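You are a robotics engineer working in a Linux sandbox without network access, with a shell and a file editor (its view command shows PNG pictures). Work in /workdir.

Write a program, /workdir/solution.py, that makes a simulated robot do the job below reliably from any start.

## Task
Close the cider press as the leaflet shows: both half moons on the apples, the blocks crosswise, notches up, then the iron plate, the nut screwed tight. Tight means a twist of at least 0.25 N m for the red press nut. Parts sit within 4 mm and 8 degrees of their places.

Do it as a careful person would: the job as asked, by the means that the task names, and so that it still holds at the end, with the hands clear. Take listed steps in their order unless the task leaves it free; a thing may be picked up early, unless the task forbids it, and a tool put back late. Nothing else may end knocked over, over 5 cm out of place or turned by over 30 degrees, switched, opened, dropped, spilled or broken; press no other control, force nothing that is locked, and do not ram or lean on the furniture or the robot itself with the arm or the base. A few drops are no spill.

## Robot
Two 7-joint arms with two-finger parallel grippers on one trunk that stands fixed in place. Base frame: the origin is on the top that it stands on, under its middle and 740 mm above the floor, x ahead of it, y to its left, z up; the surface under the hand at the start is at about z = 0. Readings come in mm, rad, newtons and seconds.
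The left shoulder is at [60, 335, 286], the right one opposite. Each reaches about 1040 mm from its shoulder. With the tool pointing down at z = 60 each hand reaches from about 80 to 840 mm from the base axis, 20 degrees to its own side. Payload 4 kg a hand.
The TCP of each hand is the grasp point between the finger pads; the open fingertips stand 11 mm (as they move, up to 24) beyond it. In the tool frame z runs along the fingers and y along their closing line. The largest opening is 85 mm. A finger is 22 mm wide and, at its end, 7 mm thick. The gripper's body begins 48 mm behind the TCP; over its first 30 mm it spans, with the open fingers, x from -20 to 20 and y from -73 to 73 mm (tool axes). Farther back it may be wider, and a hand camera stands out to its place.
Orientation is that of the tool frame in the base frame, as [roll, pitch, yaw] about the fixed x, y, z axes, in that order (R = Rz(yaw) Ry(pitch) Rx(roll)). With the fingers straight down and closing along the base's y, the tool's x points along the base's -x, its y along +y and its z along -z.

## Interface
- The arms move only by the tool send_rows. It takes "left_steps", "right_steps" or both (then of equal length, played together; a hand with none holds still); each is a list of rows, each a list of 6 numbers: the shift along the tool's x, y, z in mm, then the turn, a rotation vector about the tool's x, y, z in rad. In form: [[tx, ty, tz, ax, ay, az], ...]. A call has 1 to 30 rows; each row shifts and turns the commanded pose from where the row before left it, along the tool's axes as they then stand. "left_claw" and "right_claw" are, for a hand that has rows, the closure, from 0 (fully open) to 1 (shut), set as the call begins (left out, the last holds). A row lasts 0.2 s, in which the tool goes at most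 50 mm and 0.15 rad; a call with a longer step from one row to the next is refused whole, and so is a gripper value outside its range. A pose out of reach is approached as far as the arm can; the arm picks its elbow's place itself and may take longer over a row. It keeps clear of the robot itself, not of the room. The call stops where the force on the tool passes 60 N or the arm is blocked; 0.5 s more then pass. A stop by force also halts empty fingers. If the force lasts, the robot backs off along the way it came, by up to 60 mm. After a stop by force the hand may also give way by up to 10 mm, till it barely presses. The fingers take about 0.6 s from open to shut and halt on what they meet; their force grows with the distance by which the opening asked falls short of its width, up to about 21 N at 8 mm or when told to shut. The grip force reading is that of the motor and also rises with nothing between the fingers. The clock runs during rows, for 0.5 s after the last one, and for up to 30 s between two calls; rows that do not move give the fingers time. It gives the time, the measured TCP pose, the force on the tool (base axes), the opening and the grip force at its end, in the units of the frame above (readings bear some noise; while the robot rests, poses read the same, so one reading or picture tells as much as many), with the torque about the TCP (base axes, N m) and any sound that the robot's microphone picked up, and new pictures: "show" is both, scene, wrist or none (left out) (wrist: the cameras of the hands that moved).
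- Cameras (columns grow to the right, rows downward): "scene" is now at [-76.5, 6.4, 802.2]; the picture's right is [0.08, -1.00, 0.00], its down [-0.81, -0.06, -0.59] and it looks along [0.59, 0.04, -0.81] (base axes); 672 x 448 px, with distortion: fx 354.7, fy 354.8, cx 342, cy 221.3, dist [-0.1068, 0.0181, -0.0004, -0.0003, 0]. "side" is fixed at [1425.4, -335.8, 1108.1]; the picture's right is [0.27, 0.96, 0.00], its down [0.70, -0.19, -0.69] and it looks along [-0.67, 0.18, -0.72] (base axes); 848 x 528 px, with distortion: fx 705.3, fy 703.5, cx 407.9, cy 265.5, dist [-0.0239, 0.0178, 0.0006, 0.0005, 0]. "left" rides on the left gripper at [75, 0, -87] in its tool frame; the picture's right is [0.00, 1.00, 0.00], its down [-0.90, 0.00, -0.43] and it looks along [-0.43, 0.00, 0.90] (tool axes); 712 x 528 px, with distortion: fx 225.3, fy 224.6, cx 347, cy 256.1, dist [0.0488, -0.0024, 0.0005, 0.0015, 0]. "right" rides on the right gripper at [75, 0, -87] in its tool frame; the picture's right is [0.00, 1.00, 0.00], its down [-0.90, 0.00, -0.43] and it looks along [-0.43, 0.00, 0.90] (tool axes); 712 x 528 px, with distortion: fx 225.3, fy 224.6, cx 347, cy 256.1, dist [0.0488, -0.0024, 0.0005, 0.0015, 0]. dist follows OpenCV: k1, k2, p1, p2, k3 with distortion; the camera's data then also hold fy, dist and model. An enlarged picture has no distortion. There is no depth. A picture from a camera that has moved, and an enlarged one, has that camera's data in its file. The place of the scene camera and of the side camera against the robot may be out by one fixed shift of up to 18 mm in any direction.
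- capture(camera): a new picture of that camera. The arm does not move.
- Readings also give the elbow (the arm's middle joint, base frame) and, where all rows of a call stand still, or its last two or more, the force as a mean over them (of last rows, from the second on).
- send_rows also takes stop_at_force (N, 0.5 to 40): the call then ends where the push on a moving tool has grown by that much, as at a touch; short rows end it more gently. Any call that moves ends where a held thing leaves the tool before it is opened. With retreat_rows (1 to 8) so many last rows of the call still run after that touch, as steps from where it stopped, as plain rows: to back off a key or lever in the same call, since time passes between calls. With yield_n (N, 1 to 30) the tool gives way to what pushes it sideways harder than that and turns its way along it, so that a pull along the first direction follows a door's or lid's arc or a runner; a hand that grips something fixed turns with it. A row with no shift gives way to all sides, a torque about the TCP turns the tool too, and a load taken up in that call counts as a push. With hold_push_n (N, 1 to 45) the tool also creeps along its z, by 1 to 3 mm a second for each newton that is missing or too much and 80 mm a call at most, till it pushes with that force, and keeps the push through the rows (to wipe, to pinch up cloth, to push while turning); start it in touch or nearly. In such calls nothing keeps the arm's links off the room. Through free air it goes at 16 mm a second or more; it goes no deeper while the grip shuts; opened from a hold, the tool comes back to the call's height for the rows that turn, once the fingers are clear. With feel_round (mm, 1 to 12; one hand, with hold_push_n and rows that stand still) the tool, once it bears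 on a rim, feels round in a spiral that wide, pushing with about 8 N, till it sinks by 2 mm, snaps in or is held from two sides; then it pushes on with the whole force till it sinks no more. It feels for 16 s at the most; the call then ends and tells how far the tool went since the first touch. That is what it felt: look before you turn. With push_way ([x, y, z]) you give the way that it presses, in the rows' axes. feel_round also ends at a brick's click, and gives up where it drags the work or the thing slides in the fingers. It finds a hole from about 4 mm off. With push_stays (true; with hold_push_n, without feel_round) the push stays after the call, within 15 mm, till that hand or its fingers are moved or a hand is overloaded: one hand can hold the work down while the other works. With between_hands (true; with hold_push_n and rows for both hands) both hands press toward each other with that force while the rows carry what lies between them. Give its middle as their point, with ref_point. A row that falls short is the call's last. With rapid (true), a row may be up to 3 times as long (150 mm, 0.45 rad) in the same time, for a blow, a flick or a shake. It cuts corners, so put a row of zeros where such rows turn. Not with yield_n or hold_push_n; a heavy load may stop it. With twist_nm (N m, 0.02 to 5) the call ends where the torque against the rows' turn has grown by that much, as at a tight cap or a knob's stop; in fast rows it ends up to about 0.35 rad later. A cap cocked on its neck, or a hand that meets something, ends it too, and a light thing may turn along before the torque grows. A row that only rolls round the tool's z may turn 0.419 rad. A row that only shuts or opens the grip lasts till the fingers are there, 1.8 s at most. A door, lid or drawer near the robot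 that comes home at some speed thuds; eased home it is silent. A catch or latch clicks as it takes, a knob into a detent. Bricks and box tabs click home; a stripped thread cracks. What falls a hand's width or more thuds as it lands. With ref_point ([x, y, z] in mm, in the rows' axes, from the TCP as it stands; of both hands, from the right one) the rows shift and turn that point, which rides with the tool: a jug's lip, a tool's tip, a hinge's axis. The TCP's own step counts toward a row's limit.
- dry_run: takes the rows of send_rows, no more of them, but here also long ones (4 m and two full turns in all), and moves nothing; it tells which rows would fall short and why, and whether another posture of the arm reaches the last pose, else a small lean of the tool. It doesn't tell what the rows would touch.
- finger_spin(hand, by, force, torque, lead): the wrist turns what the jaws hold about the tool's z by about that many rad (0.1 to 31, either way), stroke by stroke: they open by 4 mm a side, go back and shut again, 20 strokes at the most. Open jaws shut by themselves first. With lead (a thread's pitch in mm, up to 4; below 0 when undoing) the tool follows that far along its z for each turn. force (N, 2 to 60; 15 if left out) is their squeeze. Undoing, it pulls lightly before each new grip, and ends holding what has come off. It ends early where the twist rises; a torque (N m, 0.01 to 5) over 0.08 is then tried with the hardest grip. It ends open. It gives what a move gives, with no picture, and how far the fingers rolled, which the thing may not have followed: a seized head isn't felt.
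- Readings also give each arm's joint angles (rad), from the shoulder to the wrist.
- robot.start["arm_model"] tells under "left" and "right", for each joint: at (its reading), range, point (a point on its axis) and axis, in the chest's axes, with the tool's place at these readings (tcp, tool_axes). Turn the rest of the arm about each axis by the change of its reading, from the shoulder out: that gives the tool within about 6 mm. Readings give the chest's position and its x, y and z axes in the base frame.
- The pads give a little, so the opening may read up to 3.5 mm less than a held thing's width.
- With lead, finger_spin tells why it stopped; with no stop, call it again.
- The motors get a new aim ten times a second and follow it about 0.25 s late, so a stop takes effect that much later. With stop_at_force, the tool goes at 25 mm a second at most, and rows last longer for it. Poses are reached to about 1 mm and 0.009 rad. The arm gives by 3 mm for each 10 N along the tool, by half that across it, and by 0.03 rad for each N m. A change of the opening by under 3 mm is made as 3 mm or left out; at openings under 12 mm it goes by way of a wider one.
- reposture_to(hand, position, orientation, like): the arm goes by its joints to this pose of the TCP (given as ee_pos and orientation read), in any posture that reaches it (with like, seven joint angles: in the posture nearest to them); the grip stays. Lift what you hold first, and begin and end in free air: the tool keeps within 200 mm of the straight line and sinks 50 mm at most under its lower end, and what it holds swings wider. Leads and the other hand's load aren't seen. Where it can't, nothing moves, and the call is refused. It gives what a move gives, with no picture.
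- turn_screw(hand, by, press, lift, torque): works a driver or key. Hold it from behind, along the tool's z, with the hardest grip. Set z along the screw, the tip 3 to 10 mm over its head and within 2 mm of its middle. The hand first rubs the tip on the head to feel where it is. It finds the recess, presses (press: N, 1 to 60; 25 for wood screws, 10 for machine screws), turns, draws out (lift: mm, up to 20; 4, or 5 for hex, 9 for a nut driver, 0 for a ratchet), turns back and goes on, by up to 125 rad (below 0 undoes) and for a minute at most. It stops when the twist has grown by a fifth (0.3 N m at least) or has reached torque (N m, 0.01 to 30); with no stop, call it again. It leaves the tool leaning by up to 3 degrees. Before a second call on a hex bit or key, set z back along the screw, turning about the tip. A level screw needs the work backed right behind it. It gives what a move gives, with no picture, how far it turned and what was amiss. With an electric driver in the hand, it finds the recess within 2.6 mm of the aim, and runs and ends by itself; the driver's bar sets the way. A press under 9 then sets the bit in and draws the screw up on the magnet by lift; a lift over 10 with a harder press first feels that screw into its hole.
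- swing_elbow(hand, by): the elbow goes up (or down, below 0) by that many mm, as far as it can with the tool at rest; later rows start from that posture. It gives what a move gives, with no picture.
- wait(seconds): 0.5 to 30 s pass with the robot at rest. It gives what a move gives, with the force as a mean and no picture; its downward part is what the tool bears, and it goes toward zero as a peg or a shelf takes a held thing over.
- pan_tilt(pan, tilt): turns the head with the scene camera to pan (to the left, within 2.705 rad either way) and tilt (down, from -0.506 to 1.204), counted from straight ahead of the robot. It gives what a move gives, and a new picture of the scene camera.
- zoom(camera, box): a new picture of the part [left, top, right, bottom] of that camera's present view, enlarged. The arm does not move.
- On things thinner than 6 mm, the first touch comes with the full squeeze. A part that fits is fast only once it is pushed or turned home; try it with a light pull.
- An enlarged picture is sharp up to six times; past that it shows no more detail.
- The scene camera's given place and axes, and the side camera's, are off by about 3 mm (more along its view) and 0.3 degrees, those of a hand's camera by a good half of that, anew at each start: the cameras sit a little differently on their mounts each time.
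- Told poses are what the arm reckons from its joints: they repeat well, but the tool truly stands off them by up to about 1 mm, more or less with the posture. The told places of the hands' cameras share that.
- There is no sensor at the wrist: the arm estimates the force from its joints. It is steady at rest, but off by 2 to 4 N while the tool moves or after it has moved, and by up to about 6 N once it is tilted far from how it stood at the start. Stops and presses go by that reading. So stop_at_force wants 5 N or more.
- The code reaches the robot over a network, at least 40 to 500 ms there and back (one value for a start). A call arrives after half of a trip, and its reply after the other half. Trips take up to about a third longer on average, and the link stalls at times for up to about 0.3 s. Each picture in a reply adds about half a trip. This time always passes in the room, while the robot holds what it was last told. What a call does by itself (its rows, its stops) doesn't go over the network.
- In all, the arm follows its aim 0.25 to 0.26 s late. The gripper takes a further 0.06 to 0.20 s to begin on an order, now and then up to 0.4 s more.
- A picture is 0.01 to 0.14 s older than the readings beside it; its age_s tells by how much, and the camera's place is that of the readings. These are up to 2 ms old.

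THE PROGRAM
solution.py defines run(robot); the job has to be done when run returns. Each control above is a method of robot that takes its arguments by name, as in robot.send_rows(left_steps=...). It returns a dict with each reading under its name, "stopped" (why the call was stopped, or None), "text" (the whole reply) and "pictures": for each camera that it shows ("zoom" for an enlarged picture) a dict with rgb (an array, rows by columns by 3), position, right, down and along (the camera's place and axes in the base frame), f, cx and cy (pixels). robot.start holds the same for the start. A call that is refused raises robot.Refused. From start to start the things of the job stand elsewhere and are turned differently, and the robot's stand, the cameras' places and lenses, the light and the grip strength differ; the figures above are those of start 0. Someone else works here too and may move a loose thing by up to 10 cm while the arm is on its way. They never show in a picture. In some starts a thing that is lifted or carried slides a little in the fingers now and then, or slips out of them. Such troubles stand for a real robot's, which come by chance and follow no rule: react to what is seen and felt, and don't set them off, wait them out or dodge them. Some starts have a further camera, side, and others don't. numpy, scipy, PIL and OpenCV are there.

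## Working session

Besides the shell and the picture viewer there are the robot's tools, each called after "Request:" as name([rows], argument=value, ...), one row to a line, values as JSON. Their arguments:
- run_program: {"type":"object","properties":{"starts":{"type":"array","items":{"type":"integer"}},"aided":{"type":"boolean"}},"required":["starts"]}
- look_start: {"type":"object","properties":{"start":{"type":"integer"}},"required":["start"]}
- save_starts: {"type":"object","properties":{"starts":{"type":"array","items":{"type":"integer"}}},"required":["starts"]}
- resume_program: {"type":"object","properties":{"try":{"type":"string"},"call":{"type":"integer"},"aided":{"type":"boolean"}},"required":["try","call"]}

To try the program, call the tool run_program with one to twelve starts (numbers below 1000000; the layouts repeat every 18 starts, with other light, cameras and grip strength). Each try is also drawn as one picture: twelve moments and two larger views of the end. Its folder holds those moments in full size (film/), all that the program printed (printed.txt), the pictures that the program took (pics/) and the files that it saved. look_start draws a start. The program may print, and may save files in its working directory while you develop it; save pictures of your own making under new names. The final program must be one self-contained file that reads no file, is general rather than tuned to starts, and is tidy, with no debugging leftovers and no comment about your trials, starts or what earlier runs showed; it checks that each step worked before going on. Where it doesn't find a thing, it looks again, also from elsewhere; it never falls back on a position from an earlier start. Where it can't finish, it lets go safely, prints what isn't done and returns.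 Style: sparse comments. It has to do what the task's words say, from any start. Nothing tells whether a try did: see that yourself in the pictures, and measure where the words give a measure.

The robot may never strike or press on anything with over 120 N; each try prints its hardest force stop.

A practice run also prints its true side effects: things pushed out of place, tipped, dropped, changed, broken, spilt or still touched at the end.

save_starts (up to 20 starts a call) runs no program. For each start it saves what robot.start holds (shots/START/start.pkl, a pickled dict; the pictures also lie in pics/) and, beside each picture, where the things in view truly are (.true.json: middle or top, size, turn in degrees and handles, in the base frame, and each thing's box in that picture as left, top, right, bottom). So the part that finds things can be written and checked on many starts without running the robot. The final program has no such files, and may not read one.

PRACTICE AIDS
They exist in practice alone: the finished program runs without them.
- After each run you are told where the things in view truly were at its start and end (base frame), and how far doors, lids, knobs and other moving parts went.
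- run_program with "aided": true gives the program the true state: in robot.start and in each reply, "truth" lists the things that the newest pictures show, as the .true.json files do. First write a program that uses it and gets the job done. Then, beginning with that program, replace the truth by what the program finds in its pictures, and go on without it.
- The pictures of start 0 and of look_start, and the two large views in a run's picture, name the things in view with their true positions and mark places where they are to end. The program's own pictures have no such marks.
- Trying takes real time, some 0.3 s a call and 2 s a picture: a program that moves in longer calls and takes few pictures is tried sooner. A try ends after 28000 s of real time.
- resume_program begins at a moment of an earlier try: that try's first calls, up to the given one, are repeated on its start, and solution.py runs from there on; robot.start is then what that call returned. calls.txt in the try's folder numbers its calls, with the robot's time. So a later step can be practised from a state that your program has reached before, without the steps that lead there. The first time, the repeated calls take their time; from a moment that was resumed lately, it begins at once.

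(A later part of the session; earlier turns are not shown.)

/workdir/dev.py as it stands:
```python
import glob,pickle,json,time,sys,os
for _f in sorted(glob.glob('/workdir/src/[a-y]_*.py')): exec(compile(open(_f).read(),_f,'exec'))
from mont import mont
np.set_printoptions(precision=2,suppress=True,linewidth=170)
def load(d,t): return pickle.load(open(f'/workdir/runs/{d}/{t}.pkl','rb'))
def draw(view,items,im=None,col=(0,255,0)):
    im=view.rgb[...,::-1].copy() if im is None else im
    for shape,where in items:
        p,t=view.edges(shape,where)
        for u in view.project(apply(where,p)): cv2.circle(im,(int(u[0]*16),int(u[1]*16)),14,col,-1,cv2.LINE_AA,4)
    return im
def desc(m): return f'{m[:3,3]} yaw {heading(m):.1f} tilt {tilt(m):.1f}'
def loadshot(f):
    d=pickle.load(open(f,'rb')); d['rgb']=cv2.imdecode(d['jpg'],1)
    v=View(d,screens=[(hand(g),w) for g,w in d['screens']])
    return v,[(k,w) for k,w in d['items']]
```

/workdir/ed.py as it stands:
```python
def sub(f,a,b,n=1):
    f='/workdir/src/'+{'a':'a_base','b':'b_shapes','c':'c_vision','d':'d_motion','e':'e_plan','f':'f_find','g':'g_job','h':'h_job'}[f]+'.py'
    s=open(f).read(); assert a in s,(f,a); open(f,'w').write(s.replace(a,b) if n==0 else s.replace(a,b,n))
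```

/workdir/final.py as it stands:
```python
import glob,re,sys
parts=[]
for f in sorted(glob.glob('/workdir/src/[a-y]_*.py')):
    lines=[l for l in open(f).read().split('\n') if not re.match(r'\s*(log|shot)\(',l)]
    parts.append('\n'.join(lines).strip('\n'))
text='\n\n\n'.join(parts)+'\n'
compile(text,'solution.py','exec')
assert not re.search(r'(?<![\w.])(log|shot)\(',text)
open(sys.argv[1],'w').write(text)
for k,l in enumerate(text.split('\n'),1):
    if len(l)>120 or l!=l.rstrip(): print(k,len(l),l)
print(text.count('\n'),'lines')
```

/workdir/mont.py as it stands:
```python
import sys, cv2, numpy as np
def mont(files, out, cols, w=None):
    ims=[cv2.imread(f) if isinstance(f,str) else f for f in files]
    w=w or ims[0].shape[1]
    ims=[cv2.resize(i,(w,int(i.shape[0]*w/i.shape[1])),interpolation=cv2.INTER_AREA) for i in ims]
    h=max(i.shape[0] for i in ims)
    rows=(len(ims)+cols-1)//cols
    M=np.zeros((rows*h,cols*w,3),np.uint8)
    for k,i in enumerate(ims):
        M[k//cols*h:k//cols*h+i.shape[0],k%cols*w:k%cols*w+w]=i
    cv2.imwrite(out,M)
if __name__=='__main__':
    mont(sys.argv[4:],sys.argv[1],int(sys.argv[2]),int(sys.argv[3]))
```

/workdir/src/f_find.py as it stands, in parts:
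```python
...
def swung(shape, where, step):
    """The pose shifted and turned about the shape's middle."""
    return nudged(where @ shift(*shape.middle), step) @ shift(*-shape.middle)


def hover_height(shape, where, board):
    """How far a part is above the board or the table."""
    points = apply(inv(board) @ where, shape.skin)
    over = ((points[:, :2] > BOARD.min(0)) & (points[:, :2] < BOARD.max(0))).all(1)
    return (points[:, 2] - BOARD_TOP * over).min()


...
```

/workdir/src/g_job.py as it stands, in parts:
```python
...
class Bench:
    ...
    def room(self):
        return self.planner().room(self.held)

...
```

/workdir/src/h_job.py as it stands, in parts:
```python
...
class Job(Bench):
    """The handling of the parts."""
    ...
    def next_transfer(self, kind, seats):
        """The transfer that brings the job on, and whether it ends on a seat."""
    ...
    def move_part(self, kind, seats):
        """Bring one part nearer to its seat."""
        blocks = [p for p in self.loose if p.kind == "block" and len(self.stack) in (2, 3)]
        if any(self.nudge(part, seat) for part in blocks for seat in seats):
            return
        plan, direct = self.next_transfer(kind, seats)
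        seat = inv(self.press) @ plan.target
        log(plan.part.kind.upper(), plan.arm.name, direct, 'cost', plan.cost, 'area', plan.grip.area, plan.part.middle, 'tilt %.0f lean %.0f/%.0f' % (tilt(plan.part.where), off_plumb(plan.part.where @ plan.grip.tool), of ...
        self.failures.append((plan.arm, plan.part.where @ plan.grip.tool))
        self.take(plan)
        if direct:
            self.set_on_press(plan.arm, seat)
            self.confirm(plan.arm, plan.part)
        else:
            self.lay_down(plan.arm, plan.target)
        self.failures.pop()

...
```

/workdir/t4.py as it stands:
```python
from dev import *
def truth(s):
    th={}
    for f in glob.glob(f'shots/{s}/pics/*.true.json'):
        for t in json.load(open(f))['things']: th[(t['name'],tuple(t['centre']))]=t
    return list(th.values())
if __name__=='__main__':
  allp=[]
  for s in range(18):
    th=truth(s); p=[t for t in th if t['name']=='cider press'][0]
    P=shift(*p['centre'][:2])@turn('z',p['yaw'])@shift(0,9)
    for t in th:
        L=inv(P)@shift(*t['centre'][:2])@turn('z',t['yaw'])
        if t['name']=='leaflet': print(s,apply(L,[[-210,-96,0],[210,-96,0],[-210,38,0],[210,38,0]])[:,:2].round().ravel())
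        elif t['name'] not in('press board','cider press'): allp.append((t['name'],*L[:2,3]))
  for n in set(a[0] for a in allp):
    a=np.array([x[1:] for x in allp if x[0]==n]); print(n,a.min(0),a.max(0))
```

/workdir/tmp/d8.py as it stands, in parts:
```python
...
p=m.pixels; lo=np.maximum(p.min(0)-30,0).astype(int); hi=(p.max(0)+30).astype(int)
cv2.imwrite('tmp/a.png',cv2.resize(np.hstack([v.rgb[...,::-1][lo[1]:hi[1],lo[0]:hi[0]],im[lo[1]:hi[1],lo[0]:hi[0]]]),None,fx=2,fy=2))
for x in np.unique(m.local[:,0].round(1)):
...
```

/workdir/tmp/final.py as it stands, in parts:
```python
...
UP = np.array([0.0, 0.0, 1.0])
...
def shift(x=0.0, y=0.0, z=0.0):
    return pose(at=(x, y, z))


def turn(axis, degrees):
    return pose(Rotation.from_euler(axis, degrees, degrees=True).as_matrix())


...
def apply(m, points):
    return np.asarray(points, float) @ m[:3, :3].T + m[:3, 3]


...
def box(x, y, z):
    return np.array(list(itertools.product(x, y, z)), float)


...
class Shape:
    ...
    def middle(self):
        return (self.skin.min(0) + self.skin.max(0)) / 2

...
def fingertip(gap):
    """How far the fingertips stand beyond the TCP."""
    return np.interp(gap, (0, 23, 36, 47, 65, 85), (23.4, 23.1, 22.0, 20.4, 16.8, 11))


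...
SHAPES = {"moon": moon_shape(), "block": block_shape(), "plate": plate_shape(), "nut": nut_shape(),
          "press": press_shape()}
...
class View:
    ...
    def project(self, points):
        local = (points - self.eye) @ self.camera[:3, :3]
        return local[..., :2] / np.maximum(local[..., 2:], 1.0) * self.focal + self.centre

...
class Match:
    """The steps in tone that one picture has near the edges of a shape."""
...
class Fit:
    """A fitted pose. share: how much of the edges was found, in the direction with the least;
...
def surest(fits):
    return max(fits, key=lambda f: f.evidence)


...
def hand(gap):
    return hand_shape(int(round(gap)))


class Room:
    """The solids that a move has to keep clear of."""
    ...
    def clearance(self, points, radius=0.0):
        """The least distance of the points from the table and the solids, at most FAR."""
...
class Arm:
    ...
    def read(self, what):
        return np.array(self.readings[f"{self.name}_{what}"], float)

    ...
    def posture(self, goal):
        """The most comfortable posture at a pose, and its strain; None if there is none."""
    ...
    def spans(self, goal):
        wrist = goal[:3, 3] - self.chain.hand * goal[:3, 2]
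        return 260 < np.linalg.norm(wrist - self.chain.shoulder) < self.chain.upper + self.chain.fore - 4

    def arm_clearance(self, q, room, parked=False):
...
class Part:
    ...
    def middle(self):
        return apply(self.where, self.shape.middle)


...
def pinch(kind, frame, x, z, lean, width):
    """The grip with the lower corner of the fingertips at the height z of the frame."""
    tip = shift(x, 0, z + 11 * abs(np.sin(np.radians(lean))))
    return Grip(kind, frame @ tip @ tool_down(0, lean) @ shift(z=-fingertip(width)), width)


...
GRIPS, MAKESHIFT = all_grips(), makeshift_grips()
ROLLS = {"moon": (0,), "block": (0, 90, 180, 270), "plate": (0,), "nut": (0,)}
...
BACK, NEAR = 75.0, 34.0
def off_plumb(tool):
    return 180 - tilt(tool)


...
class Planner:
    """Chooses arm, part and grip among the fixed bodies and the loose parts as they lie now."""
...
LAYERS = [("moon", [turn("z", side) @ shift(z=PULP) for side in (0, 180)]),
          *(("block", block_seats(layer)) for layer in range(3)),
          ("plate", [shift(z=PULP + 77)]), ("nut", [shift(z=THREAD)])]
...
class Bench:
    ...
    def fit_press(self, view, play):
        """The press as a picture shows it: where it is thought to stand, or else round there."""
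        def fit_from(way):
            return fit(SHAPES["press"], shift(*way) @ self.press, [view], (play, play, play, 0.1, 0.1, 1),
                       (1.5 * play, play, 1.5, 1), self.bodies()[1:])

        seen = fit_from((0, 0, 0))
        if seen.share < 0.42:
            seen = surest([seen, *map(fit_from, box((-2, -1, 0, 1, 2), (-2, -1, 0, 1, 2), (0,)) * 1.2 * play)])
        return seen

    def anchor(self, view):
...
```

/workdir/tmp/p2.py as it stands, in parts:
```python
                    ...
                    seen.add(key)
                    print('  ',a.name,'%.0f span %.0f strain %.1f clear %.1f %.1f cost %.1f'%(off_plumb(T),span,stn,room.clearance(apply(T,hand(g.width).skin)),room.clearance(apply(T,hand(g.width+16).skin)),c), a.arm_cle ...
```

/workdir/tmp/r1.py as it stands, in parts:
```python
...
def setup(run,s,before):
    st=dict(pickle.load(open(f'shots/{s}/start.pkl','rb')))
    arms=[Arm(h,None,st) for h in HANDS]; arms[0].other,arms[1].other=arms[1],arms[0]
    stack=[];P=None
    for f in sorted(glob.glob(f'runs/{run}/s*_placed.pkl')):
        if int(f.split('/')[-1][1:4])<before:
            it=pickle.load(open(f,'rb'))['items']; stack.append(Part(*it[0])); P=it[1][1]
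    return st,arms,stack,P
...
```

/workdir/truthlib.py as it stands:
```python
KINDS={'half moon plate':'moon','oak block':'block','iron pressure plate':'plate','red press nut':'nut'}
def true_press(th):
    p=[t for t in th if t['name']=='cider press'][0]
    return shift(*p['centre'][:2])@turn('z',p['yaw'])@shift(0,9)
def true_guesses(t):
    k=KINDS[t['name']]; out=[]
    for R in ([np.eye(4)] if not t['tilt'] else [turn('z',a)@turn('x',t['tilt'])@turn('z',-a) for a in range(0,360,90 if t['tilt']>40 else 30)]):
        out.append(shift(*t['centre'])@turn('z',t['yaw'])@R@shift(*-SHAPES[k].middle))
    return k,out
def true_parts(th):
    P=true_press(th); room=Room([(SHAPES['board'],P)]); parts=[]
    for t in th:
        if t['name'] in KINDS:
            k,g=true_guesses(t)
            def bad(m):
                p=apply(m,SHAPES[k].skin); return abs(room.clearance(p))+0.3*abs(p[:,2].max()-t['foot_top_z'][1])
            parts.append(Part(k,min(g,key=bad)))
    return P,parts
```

```bash
cd /workdir; for r in $(ls -d runs/025_*); do echo $r $(grep -E 'END' $r/log.txt); grep -E 'TROUBLE|NUDGE|rose|CHANGED' $r/log.txt | cut -c1-110 | sed 's/^/     /'; done
```

```text
runs/025_start10 1263 END False 9
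     531 TROUBLE the block did not come up
     696 CHANGED
     705 CHANGED
     877 TROUBLE no grip brings a nut to its place
     905 TROUBLE no grip brings a nut to its place
     933 TROUBLE no grip brings a nut to its place
     962 TROUBLE no grip brings a nut to its place
     991 TROUBLE no grip brings a nut to its place
     1020 TROUBLE no grip brings a nut to its place
     1048 TROUBLE no grip brings a nut to its place
     1078 TROUBLE no grip brings a nut to its place
     1106 TROUBLE no grip brings a nut to its place
     1135 TROUBLE no grip brings a nut to its place
     1164 TROUBLE no grip brings a nut to its place
     1193 TROUBLE no grip brings a nut to its place
     1222 TROUBLE no grip brings a nut to its place
     1251 TROUBLE no grip brings a nut to its place
runs/025_start14 1568 END False 9
     435 TROUBLE the block did not come up
     657 TROUBLE the right arm did not arrive: stopped in row 5 (right hand): the held thing left the tool; the com
     740 TROUBLE the block did not come up
     808 CHANGED
     831 CHANGED
     990 TROUBLE no grip brings a nut to its place
     1024 TROUBLE no grip brings a nut to its place
     1070 TROUBLE no grip brings a nut to its place
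     1114 TROUBLE no grip brings a nut to its place
     1157 TROUBLE no grip brings a nut to its place
     1200 TROUBLE no grip brings a nut to its place
     1245 TROUBLE no grip brings a nut to its place
     1289 TROUBLE no grip brings a nut to its place
     1333 TROUBLE no grip brings a nut to its place
     1377 TROUBLE no grip brings a nut to its place
     1421 TROUBLE no grip brings a nut to its place
     1464 TROUBLE no grip brings a nut to its place
     1512 TROUBLE no grip brings a nut to its place
     1560 TROUBLE no grip brings a nut to its place
runs/025_start16 1431 END False 9
     588 CHANGED
     900 TROUBLE no grip brings a nut to its place
     942 TROUBLE no grip brings a nut to its place
     981 TROUBLE no grip brings a nut to its place
     1022 TROUBLE no grip brings a nut to its place
     1061 TROUBLE no grip brings a nut to its place
     1103 TROUBLE no grip brings a nut to its place
     1143 TROUBLE no grip brings a nut to its place
     1186 TROUBLE no grip brings a nut to its place
     1224 TROUBLE no grip brings a nut to its place
     1265 TROUBLE no grip brings a nut to its place
     1303 TROUBLE no grip brings a nut to its place
     1345 TROUBLE no grip brings a nut to its place
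     1382 TROUBLE no grip brings a nut to its place
     1423 TROUBLE no grip brings a nut to its place
runs/025_start18 1180 END True 10
     771 CHANGED
runs/025_start19 1203 END True 10
     227 TROUBLE the moon is not where it was
     651 CHANGED
runs/025_start20 1085 END True 10
     573 CHANGED
     617 TROUBLE the press is not where it was
runs/025_start21 1139 END True 10
     227 CHANGED
runs/025_start22 1273 END True 10
     440 TROUBLE the fingers did not get the block
     561 CHANGED
runs/025_start23 1071 END True 10
     510 CHANGED
runs/025_start24 1331 END True 10
     503 CHANGED
runs/025_start25 1063 END True 10
runs/025_start26 1137 END True 10
     145 TROUBLE the left arm did not arrive: stopped in row 4 (left hand): the held thing left the tool; the comma
```

```bash
cd /workdir; ./lg 025_start10 820 935; ./lg 025_start14 950 1030;  ./lg 025_start16 860 945; grep -h '^[0-9]* NUT' runs/0{19,20,25}_*/log.txt | cut -c1-150
```

```text
822   down 0.50 None <0.4 0.2 -0.6 | -0.3 0.3 0.2> [1.9 1.5 3.6]
827   PLACED 0.55 <0.4 0.1 0.2 | 0.0 -0.2 -0.2>
827 PLATE left True cost 1.57 area 224 [416.24 392.03  25.26] tilt 1 lean 1/0
840   locate 0.64 <0.3 0.0 -0.3 | 0.3 -0.9 -0.5> gap -0.4
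845   locate 0.68 <0.0 0.1 0.1 | 0.1 -0.0 -0.1> gap -0.4
852   at None <0.2 -0.4 1.1 | 0.2 0.0 -0.1> [0.1 2.  0.2]
854   shut 36.00 29.5 [0.3 1.2 0.6]
857   hold 0.66 <-0.6 -0.0 -0.7 | 0.1 0.5 0.0> gap 36.00
864   hold 0.64 <-0.2 -0.1 0.3 | -0.0 -0.0 0.0> gap 36.00
864   press 0.49 <-2.0 -0.2 1.4 | 0.0 0.0 0.0>
872   down 0.50 None <-0.5 -0.2 -2.5 | 0.1 0.3 -0.2> [-1.6  4.3  2.2]
877   PLACED 0.64 <-0.3 0.5 0.2 | 0.3 0.1 -0.0>
877 TROUBLE no grip brings a nut to its place
882 press [423.55 219.44  -0.46] 0.56 <423.9 219.3 -1.6 | 0.0 0.0 -0.1>
884   stack plate 0.62 <0.1 0.1 -0.1 | 0.1 -0.1 0.0>
905 survey 9 [('n', 0.54, 176)] rest []
905 TROUBLE no grip brings a nut to its place
910 press [423.88 219.3    0.  ] 0.56 <423.3 219.4 -1.4 | 0.0 0.0 0.0>
912   stack plate 0.62 <-0.1 -0.0 0.1 | 0.2 -0.2 -0.0>
933 survey 9 [('n', 0.54, 177)] rest []
933 TROUBLE no grip brings a nut to its place
956   locate 0.66 <0.1 0.3 -0.2 | 0.2 -0.0 -0.3> gap -0.2
963   at None <-0.3 0.2 0.3 | 0.2 0.2 0.1> [1.  1.2 0.6]
965   shut 35.60 27.7 [2.1 0.6 0.7]
968   hold 0.66 <-0.0 -0.3 -0.2 | -0.0 -0.0 0.0> gap 35.60
975   hold 0.64 <-0.1 -0.1 0.3 | -0.0 0.0 0.0> gap 35.60
984   down 0.50 None <-0.4 0.8 0.1 | 0.0 -0.0 0.3> [ 0.4 -0.2 -2.8]
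990   PLACED 0.62 <-0.7 -0.2 -0.5 | -0.2 0.2 -0.1>
990 TROUBLE no grip brings a nut to its place
995 press [ 441.54 -123.29    0.17] 0.57 <441.2 -123.0 -1.2 | -0.0 -0.0 9.6>
998   stack plate 0.64 <-0.4 -0.0 0.6 | 0.2 -0.1 -0.0>
1024 survey 9 [('n', 0.55, 178)] rest []
1024 TROUBLE no grip brings a nut to its place
868   at None <0.2 0.9 0.3 | -0.0 -0.2 -0.2> [0.6 1.3 0.4]
870   shut 35.60 38.9 [1.1 1.1 3.2]
874   hold 0.70 <-0.4 -0.1 -0.2 | 0.2 -0.1 0.0> gap 35.60
886   hold 0.64 <0.1 -0.1 0.1 | 0.0 -0.4 0.0> gap 35.60
894   down 0.50 None <0.0 0.9 -0.6 | -0.1 -0.2 -0.0> [ 1.9 -1.9 -2.9]
900   PLACED 0.60 <-1.3 -0.2 -0.0 | -0.2 0.2 0.1>
900 TROUBLE no grip brings a nut to its place
907 press [447.23 -50.58   0.05] 0.62 <446.8 -50.8 -1.0 | 0.0 0.0 6.6>
911   stack plate 0.64 <-0.4 0.0 0.2 | 0.0 0.1 -0.0>
942 survey 9 [('n', 0.49, 20)] rest []
942 TROUBLE no grip brings a nut to its place
666 NUT left False cost 5.23 area 172 [309.39 284.12  17.85] tilt 20 lean 18/30
713 NUT right True cost 1.44 area 252 [266.86 117.08  24.  ] tilt 0 lean 0/0
666 NUT right False cost 3.81 area 216 [253.09 156.67  16.4 ] tilt 22 lean 15/15
709 NUT right True cost 1.14 area 252 [317.72  97.92  24.  ] tilt 0 lean 0/0
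562 NUT left True cost 1.17 area 252 [489.11 664.05  12.38] tilt 4 lean 4/0
1152 NUT right True cost 1.45 area 196 [294.36 196.1   10.22] tilt 5 lean 5/0
648 NUT right True cost 1.44 area 252 [206.56 225.09  23.13] tilt 2 lean 2/0
1309 NUT left True cost 1.14 area 252 [512.24 512.51  24.21] tilt 1 lean 1/0
697 NUT right True cost 1.15 area 252 [250.14 121.1   24.59] tilt 4 lean 4/0
762 NUT right True cost 1.15 area 252 [253.85 153.25  14.18] tilt 4 lean 4/0
836 NUT right True cost 1.14 area 252 [249.08 264.78  11.06] tilt 2 lean 2/0
599 NUT left True cost 1.21 area 252 [452.72 648.6   22.44] tilt 3 lean 3/0
804 NUT right True cost 1.76 area 196 [291.49 200.11  15.85] tilt 6 lean 6/0
821 NUT right True cost 1.95 area 140 [292.35 200.57  13.34] tilt 5 lean 5/0
654 NUT right True cost 2.10 area 196 [322.62 249.2   11.97] tilt 3 lean 3/0
706 NUT left True cost 1.38 area 252 [525.76 577.78  18.24] tilt 17 lean 17/0
651 NUT right True cost 1.44 area 252 [304.7  168.19  22.7 ] tilt 2 lean 2/0
801 NUT left True cost 1.15 area 252 [458.25 530.99  23.87] tilt 2 lean 2/0
696 NUT left False cost 5.23 area 172 [308.83 284.02  17.71] tilt 21 lean 18/30
748 NUT right True cost 1.44 area 252 [266.05 115.25  24.  ] tilt 0 lean 0/0
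771 NUT right True cost 1.14 area 252 [265.51 114.33  23.63] tilt 1 lean 1/0
809 NUT right True cost 1.16 area 252 [251.78 119.82  24.37] tilt 4 lean 4/0
712 NUT left True cost 1.39 area 252 [525.39 580.09  19.07] tilt 17 lean 17/0
727 NUT right True cost 1.14 area 252 [304.78 168.11  22.83] tilt 2 lean 2/0
824 NUT right False cost 3.83 area 216 [251.75 156.17  14.54] tilt 23 lean 15/15
875 NUT right True cost 1.14 area 252 [316.02  94.92  24.  ] tilt 0 lean 0/0
676 NUT left True cost 1.15 area 252 [490.17 664.24  11.68] tilt 4 lean 4/0
886 NUT right True cost 1.17 area 252 [295.45 195.67  14.06] tilt 6 lean 6/0
663 NUT right True cost 1.44 area 252 [205.98 223.74  23.65] tilt 1 lean 1/0
737 NUT left True cost 1.14 area 252 [512.78 512.79  23.35] tilt 1 lean 1/0
```

```bash
cd /workdir && cat > tmp/r4.py <<'EOF'
from dev import *
sys.path.insert(0,'tmp')
from r1 import setup,put
from t4 import truth
ims=[]
for s in (10,14,16):
    t=[t for t in truth(s) if 'nut' in t['name']][0]; print(s,t['centre'],t['yaw'],t['tilt'])
    best=None
    for f in sorted(glob.glob(f'runs/025_start{s}/s*_tile.pkl'))[-10:]:
        v,items=loadshot(f)
        for k,w in items:
            if k=='nut':
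                sh=Fit(w,[Match(v,SHAPES[k],w,1)]).share; print('  ',f[-13:],desc(w),round(sh,2))
                if best is None or sh>best[0]: best=(sh,v,w)
    sh,v,w=best; S=SHAPES['nut']
    p=v.project(apply(w,S.skin)); c=p.mean(0).astype(int); r=110
    for im in (v.rgb[...,::-1],draw(v,[(S,w)])):
        ims.append(cv2.resize(cv2.getRectSubPix(np.ascontiguousarray(im),(2*r,2*r),(float(c[0]),float(c[1]))),(440,440),interpolation=cv2.INTER_CUBIC))
cv2.imwrite('tmp/a.png',np.vstack([np.hstack(ims[0::2]),np.hstack(ims[1::2])]))
st,arms,stack,P=setup('025_start16',16,999)
part=Part('nut',w); print(w.round(2))
fixed=[(SHAPES[k],P) for k in('press','board','leaflet')]+[p.body for p in stack]
pl=Planner(arms,fixed,[part],[]); room=pl.room(part)
for g in GRIPS+MAKESHIFT:
    if g.kind=='nut':
        T=w@g.tool; a=arms[1]; q,sn=a.posture(T); qb,sb=a.posture(T@shift(z=-BACK))
        if apply(g.tool,fingertip(36)*UP)[2]<10 or g in MAKESHIFT: print('M' if g in MAKESHIFT else ' ','lean %.0f'%off_plumb(T),'clear %.1f %.1f'%(room.clearance(apply(T,hand(36).skin)),room.clearance(apply(T,hand(45).skin))),'strain %.1f %.1f'%(sn,sb),[None if x is None else round(a.arm_clearance(x[None],room,True)) for x in (q,qb)], arms[0].spans(T))
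EOF
./py tmp/r4.py
```

```text
10 [390.0, 533.0, 24.0] -6.0 0
   s225_tile.pkl [388.44 533.08  36.36] yaw 173.9 tilt 176.7 0.53
14 [214.0, 186.0, 13.0] 113.0 5
   s223_tile.pkl [210.63 185.32  -4.31] yaw -66.5 tilt 4.4 0.49
   s232_tile.pkl [210.71 185.01  -4.84] yaw -66.5 tilt 4.4 0.49
   s233_tile.pkl [210.74 184.78  -4.39] yaw -66.5 tilt 4.8 0.48
16 [176.0, 192.0, 18.0] 61.0 22
   s188_tile.pkl [178.37 189.79   5.54] yaw -119.1 tilt 19.1 0.48
   s194_tile.pkl [178.08 190.32   6.33] yaw -119.4 tilt 18.4 0.47
[[ -0.48   0.85  -0.23 178.37]
 [ -0.87  -0.43   0.24 189.79]
 [  0.1    0.31   0.94   5.54]
 [  0.     0.     0.     1.  ]]
  lean 19 clear 2.5 2.3 strain 0.0 0.0 [-68, -68] False
  lean 28 clear 2.5 2.3 strain 0.0 2.6 [-64, -63] False
  lean 20 clear 4.7 4.5 strain 0.0 0.0 [-22, -39] False
  lean 19 clear 3.0 2.7 strain 0.0 0.0 [-68, -68] False
  lean 23 clear 3.4 3.2 strain 0.0 0.7 [-38, -38] False
  lean 25 clear 3.0 2.7 strain 0.0 0.0 [-36, -55] False
  lean 19 clear 2.8 2.9 strain 0.6 0.7 [-68, -68] False
  lean 31 clear 2.8 2.8 strain 1.8 inf [-92, None] False
  lean 15 clear 5.9 7.5 strain 0.1 0.3 [5, 6] False
  lean 19 clear 2.5 2.3 strain 0.0 0.0 [-68, -68] False
  lean 20 clear 4.7 4.5 strain 0.0 0.0 [-22, -39] False
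  lean 28 clear 2.5 2.3 strain 0.0 2.6 [-64, -63] False
  lean 19 clear 3.0 2.7 strain 0.0 0.0 [-68, -68] False
  lean 25 clear 3.0 2.7 strain 0.0 0.0 [-36, -55] False
  lean 23 clear 3.4 3.2 strain 0.0 0.7 [-38, -38] False
  lean 19 clear 2.8 2.9 strain 0.0 0.0 [-68, -68] False
  lean 15 clear 5.9 7.5 strain 0.0 0.0 [-6, -15] False
  lean 31 clear 2.8 2.8 strain 0.0 inf [-92, None] False
M lean 6 clear -0.2 1.1 strain 0.3 0.3 [24, 25] False
M lean 11 clear 3.2 4.7 strain 0.1 0.1 [-21, -22] False
M lean 28 clear 1.1 0.2 strain 0.0 0.0 [-106, -106] False
M lean 37 clear -1.9 -3.4 strain 0.0 0.0 [-106, -103] False
M lean 6 clear -0.2 1.1 strain 0.0 0.0 [22, 24] False
M lean 11 clear 3.1 4.7 strain 0.0 0.0 [-21, -22] False
M lean 28 clear 1.1 0.2 strain 0.0 0.0 [-106, -106] False
M lean 37 clear -1.9 -3.4 strain 0.0 0.0 [-106, -103] False
```

View /workdir/tmp/a.png

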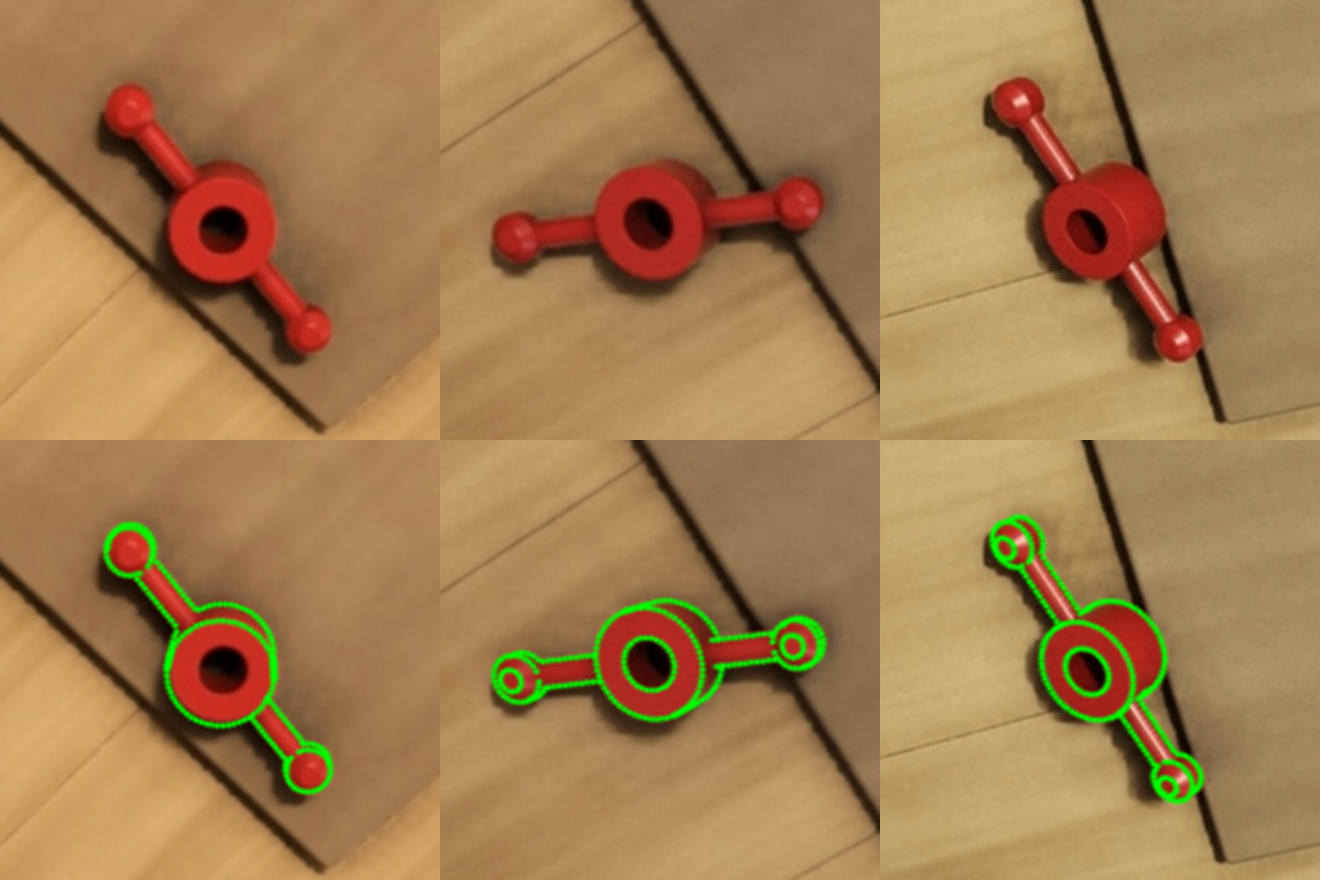

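```bash
cd /workdir && cat > /tmp/e.py <<'EOF'
from ed import sub
sub('f','for roll in (ROLLS[kind][1:] or (180,))]','for roll in ROLLS[kind][1:]]')
sub('d','axis=2).min() - 150','axis=2).min() - 135')
sub('e','''    grips += [pinch("nut", shift(z=12) @ turn("x", skew) @ turn("z", head), 0, -4, 0, 36)
              for head in (0, 180) for skew in (-18, -9, 9, 18)]
''','''    grips += [pinch("nut", shift(z=12) @ turn("x", skew) @ turn("z", head), 0, z, lean, 36)
              for head in (0, 180) for skew in (-18, -9, 9, 18) for z in (-4, 0) for lean in (0, -15, 15)]
''')
EOF
./py /tmp/e.py; cat > tmp/p3.py <<'EOF'
from dev import *
from t4 import truth
exec(open('truthlib.py').read())
def log(*a): pass
rng=np.random.default_rng(int(sys.argv[1]))
class R: pass
for s in range(int(sys.argv[1])%2,18,2):
    st=pickle.load(open(f'shots/{s}/start.pkl','rb')); r=R(); r.start=st
    P,loose=true_parts(truth(s)); out=[]
    for part in loose:
      for trial in range(3):
        job=Job(r); job.press=job.board=P
        level={'moon':0,'block':int(rng.integers(1,4)),'plate':4,'nut':5}[part.kind]
        for kind,seats in LAYERS[:level]:
            for seat in seats:
                p=Part(kind,P@seat); p.seat=seat; job.stack.append(p)
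        seats=LAYERS[level][1]
        if len(seats)==2:
            seats=list(rng.permutation(2)); seat=LAYERS[level][1][seats[0]]; p=Part(part.kind,P@seat); p.seat=seat; job.stack.append(p); seats=[LAYERS[level][1][seats[1]]]
        w=part.where
        if trial:
            for _ in range(100):
                a=rng.uniform(0,7); at=part.middle[:2]+rng.uniform(50,100)*np.array([np.cos(a),np.sin(a)])
                w=shift(*at,0)@turn('z',rng.uniform(0,360))@shift(*-part.shape.middle*(1,1,0)); w=shift(z=-hover_height(part.shape,w,P))@w
                if Room([(SHAPES['press'],P),(SHAPES['leaflet'],P)]).clearance(apply(w,part.shape.skin)+30*UP)>25: break
        w=swung(part.shape,w,np.r_[rng.normal(0,1.5,3),np.radians(rng.normal(0,2,3))])
        job.loose=[Part(part.kind,w)]
        try:
            plan,direct=job.next_transfer(part.kind,seats); out.append('D' if direct else 'm' if plan.grip in MAKESHIFT else 'v')
        except Trouble:
            out.append('X'); print('   NONE',s,part.kind,trial,level,desc(w),flush=True)
      out.append(' ')
    print(s,''.join(out),flush=True)
EOF
(timeout 550 ./py tmp/p3.py 0 > tmp/o1 2>&1 &); timeout 550 ./py tmp/p3.py 1 > tmp/o2 2>&1; sleep 20; cat tmp/o1 tmp/o2; ./py tmp/r4.py | grep -v '^   s' | awk '/^M/ || /lean 15/' | head -0
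```

```text
0 DDD DDD DDD DDD DDD DvD DDD DDD DDD DDD 
2 DDD DDD DDD DDD DDD DDD DDD DDD DDD DDD 
4 DDD DDD DmD DDD DDD DDD DDD DDD DDD vDD 
6 DDD DDD DDD DDD DDD vDD DDD DDD DDD DDD 
8 DDD DDD DDD DDD DDD DDD DDD DDD DDD DDv 
10 DDD DDD DDD DDD DDD vDD DDD DDD DDD DDD 
12 DDD DDD vDD DDD DDD DDm DDD DDD DDD DDD 
14 DDD DDD DDD DDD DDD DDD DDD DDD DDD DDv 
16 DDD DDD vDD DDD DDD DDD DDD DDD DDD vvD 
1 DDD DDD DDm DDD DDD DDm DDD DDv DDD DDD 
3 DDD DDD DDD DDD DDD DDD DDD DDD DDD DDD 
5 DDD DDD DDD DDD DDD DDD DDD DDD DDD DDD 
   NONE 7 nut 1 5 [124.32 239.81   1.36] yaw 22.1 tilt 1.0
   NONE 7 nut 2 5 [140.18 261.46   0.15] yaw -114.4 tilt 1.8
7 DDD DDD DDD DDD DDD DDD DDD DDD DDD DXX 
9 DDD DDD DDD DDD DDD DDD DDD DDD DDD DDD 
11 DDD DDD DDD DvD DDD DDD DDv DDD DDD DDD 
13 DDD DDD DDD DDD DDD DDD DDD DDD DDD DDD 
15 DDD DDD DDD DDm DDD DDD DDD DDD DDD DDD 
17 DDD DDD DDD DDD DDD DDD Dmv DDD DDD DDD 
```

```bash
cd /workdir && ./lg 025_start20 595 660; ./lg 025_start22 395 445; F=$(ls runs/025_start20/*nopress.jpg); N=$(basename $F | cut -c2-4); H=runs/025_start20/s$(printf %03d $((10#$N-1)))_hold.jpg; L=$(for f in runs/025_start22/s*_locate.pkl; do echo $f; done | wc -l); ./py - <<'EOF'
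from dev import *
import re
fs=sorted(glob.glob('runs/025_start22/s*.jpg')); k=[i for i,f in enumerate(fs) if 'press' in f][1]
a=sorted(glob.glob('runs/025_start20/s*.jpg')); j=[i for i,f in enumerate(a) if 'nopress' in f][0]
os.system('./py mont.py tmp/a.png 2 700 '+' '.join([a[j-1],a[j],fs[k-2],fs[k-1]]))
EOF
```

```text
596   hold 0.70 <9.1 0.1 5.6 | -0.1 -33.2 -0.1> gap 34.80
617   hold 0.72 <1.6 -0.1 0.7 | 0.0 -6.5 0.0> gap 34.80
617   press 0.00 <0.0 0.0 0.0 | 0.0 0.0 0.0>
617 TROUBLE the press is not where it was
627   hold 0.68 <0.2 -0.0 -0.2 | -0.0 -0.0 -0.1> gap 34.80
633   down 0.50 None <0.1 -0.4 -0.2 | -0.2 -0.2 0.2> [-0.6  2.9 -4.6]
640 press [434.08 224.59  -2.01] 0.56 <430.8 224.6 -0.4 | 0.0 0.0 15.4>
643   stack block 0.49 <0.6 1.0 0.1 | 0.0 -0.2 0.1>
643   stack block 0.34 <1.4 1.0 0.1 | -0.0 -0.2 0.2>
643   stack block 0.43 <-0.8 0.9 0.2 | 0.0 -0.1 0.0>
643   stack block 0.36 <0.3 0.7 -0.1 | -0.0 -0.0 -0.1>
396   hold 0.65 <-0.3 0.1 -0.1 | -0.1 0.9 -0.2> gap 24.00
404   down 5.00 None <0.0 -0.1 -0.2 | 0.2 0.0 0.3> [-2.   0.   0.3]
409   PLACED 0.61 <-0.4 0.3 -0.0 | 0.0 -0.3 -0.3>
409 BLOCK right True cost 1.38 area 332 [ 646.07 -239.65   25.72] tilt 6 lean 6/0
419   locate 0.63 <1.1 1.3 -1.6 | -1.6 -5.7 -0.1> gap 0.0
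426   locate 0.61 <-0.1 0.3 0.1 | -0.0 -0.0 -0.0> gap 0.1
434   at None <0.5 -0.4 -0.4 | 0.0 -0.3 -0.0> [-1.5  0.1  0.8]
436   shut 0.00 31.1 [-1.4  0.2  0.8]
440 TROUBLE the fingers did not get the block
445 press [ 497.81 -108.8    -0.1 ] 0.69 <497.3 -109.2 -0.5 | 0.0 0.0 9.2>
```

View /workdir/tmp/a.png

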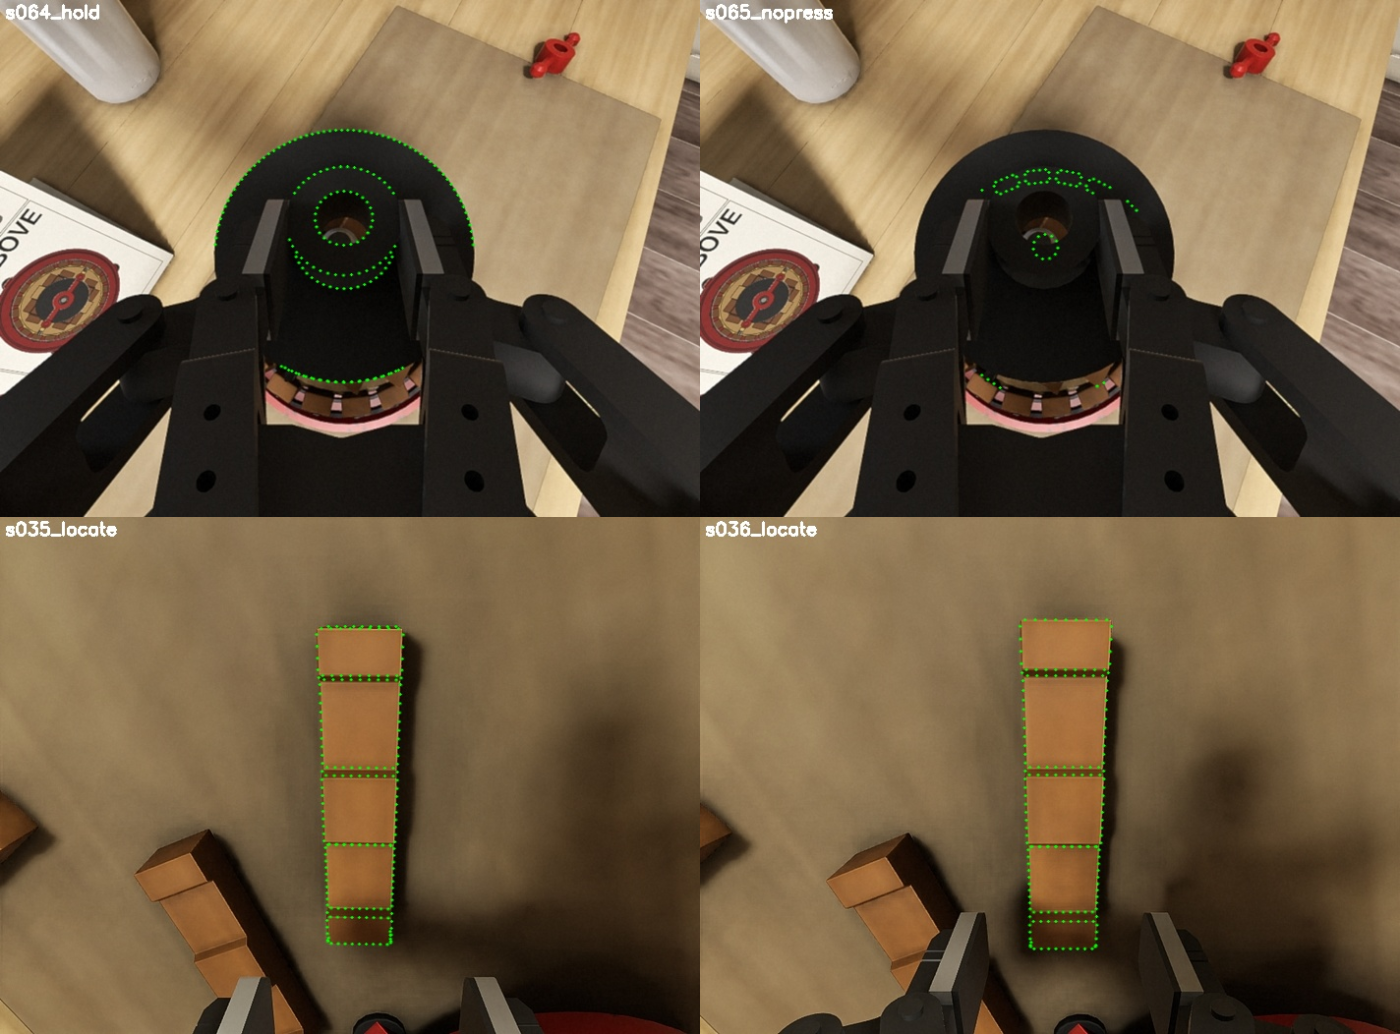

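```bash
cd /workdir && cat > /tmp/e.py <<'EOF'
from ed import sub
sub('g','''        if seen.share < 0.42:
            seen = surest([seen, *map(fit_from, box((-2, -1, 0, 1, 2), (-2, -1, 0, 1, 2), (0,)) * 1.2 * play)])
        return seen
''','''        if seen.share > 0.42:
            return seen
        other = surest(map(fit_from, 1.2 * play * box(range(-2, 3), range(-2, 3), (0,))))
        return other if other.share > 0.42 else seen
''')
EOF
./py /tmp/e.py; ./py final.py tmp/final.py; ./mk
```

```text
2036 lines
```

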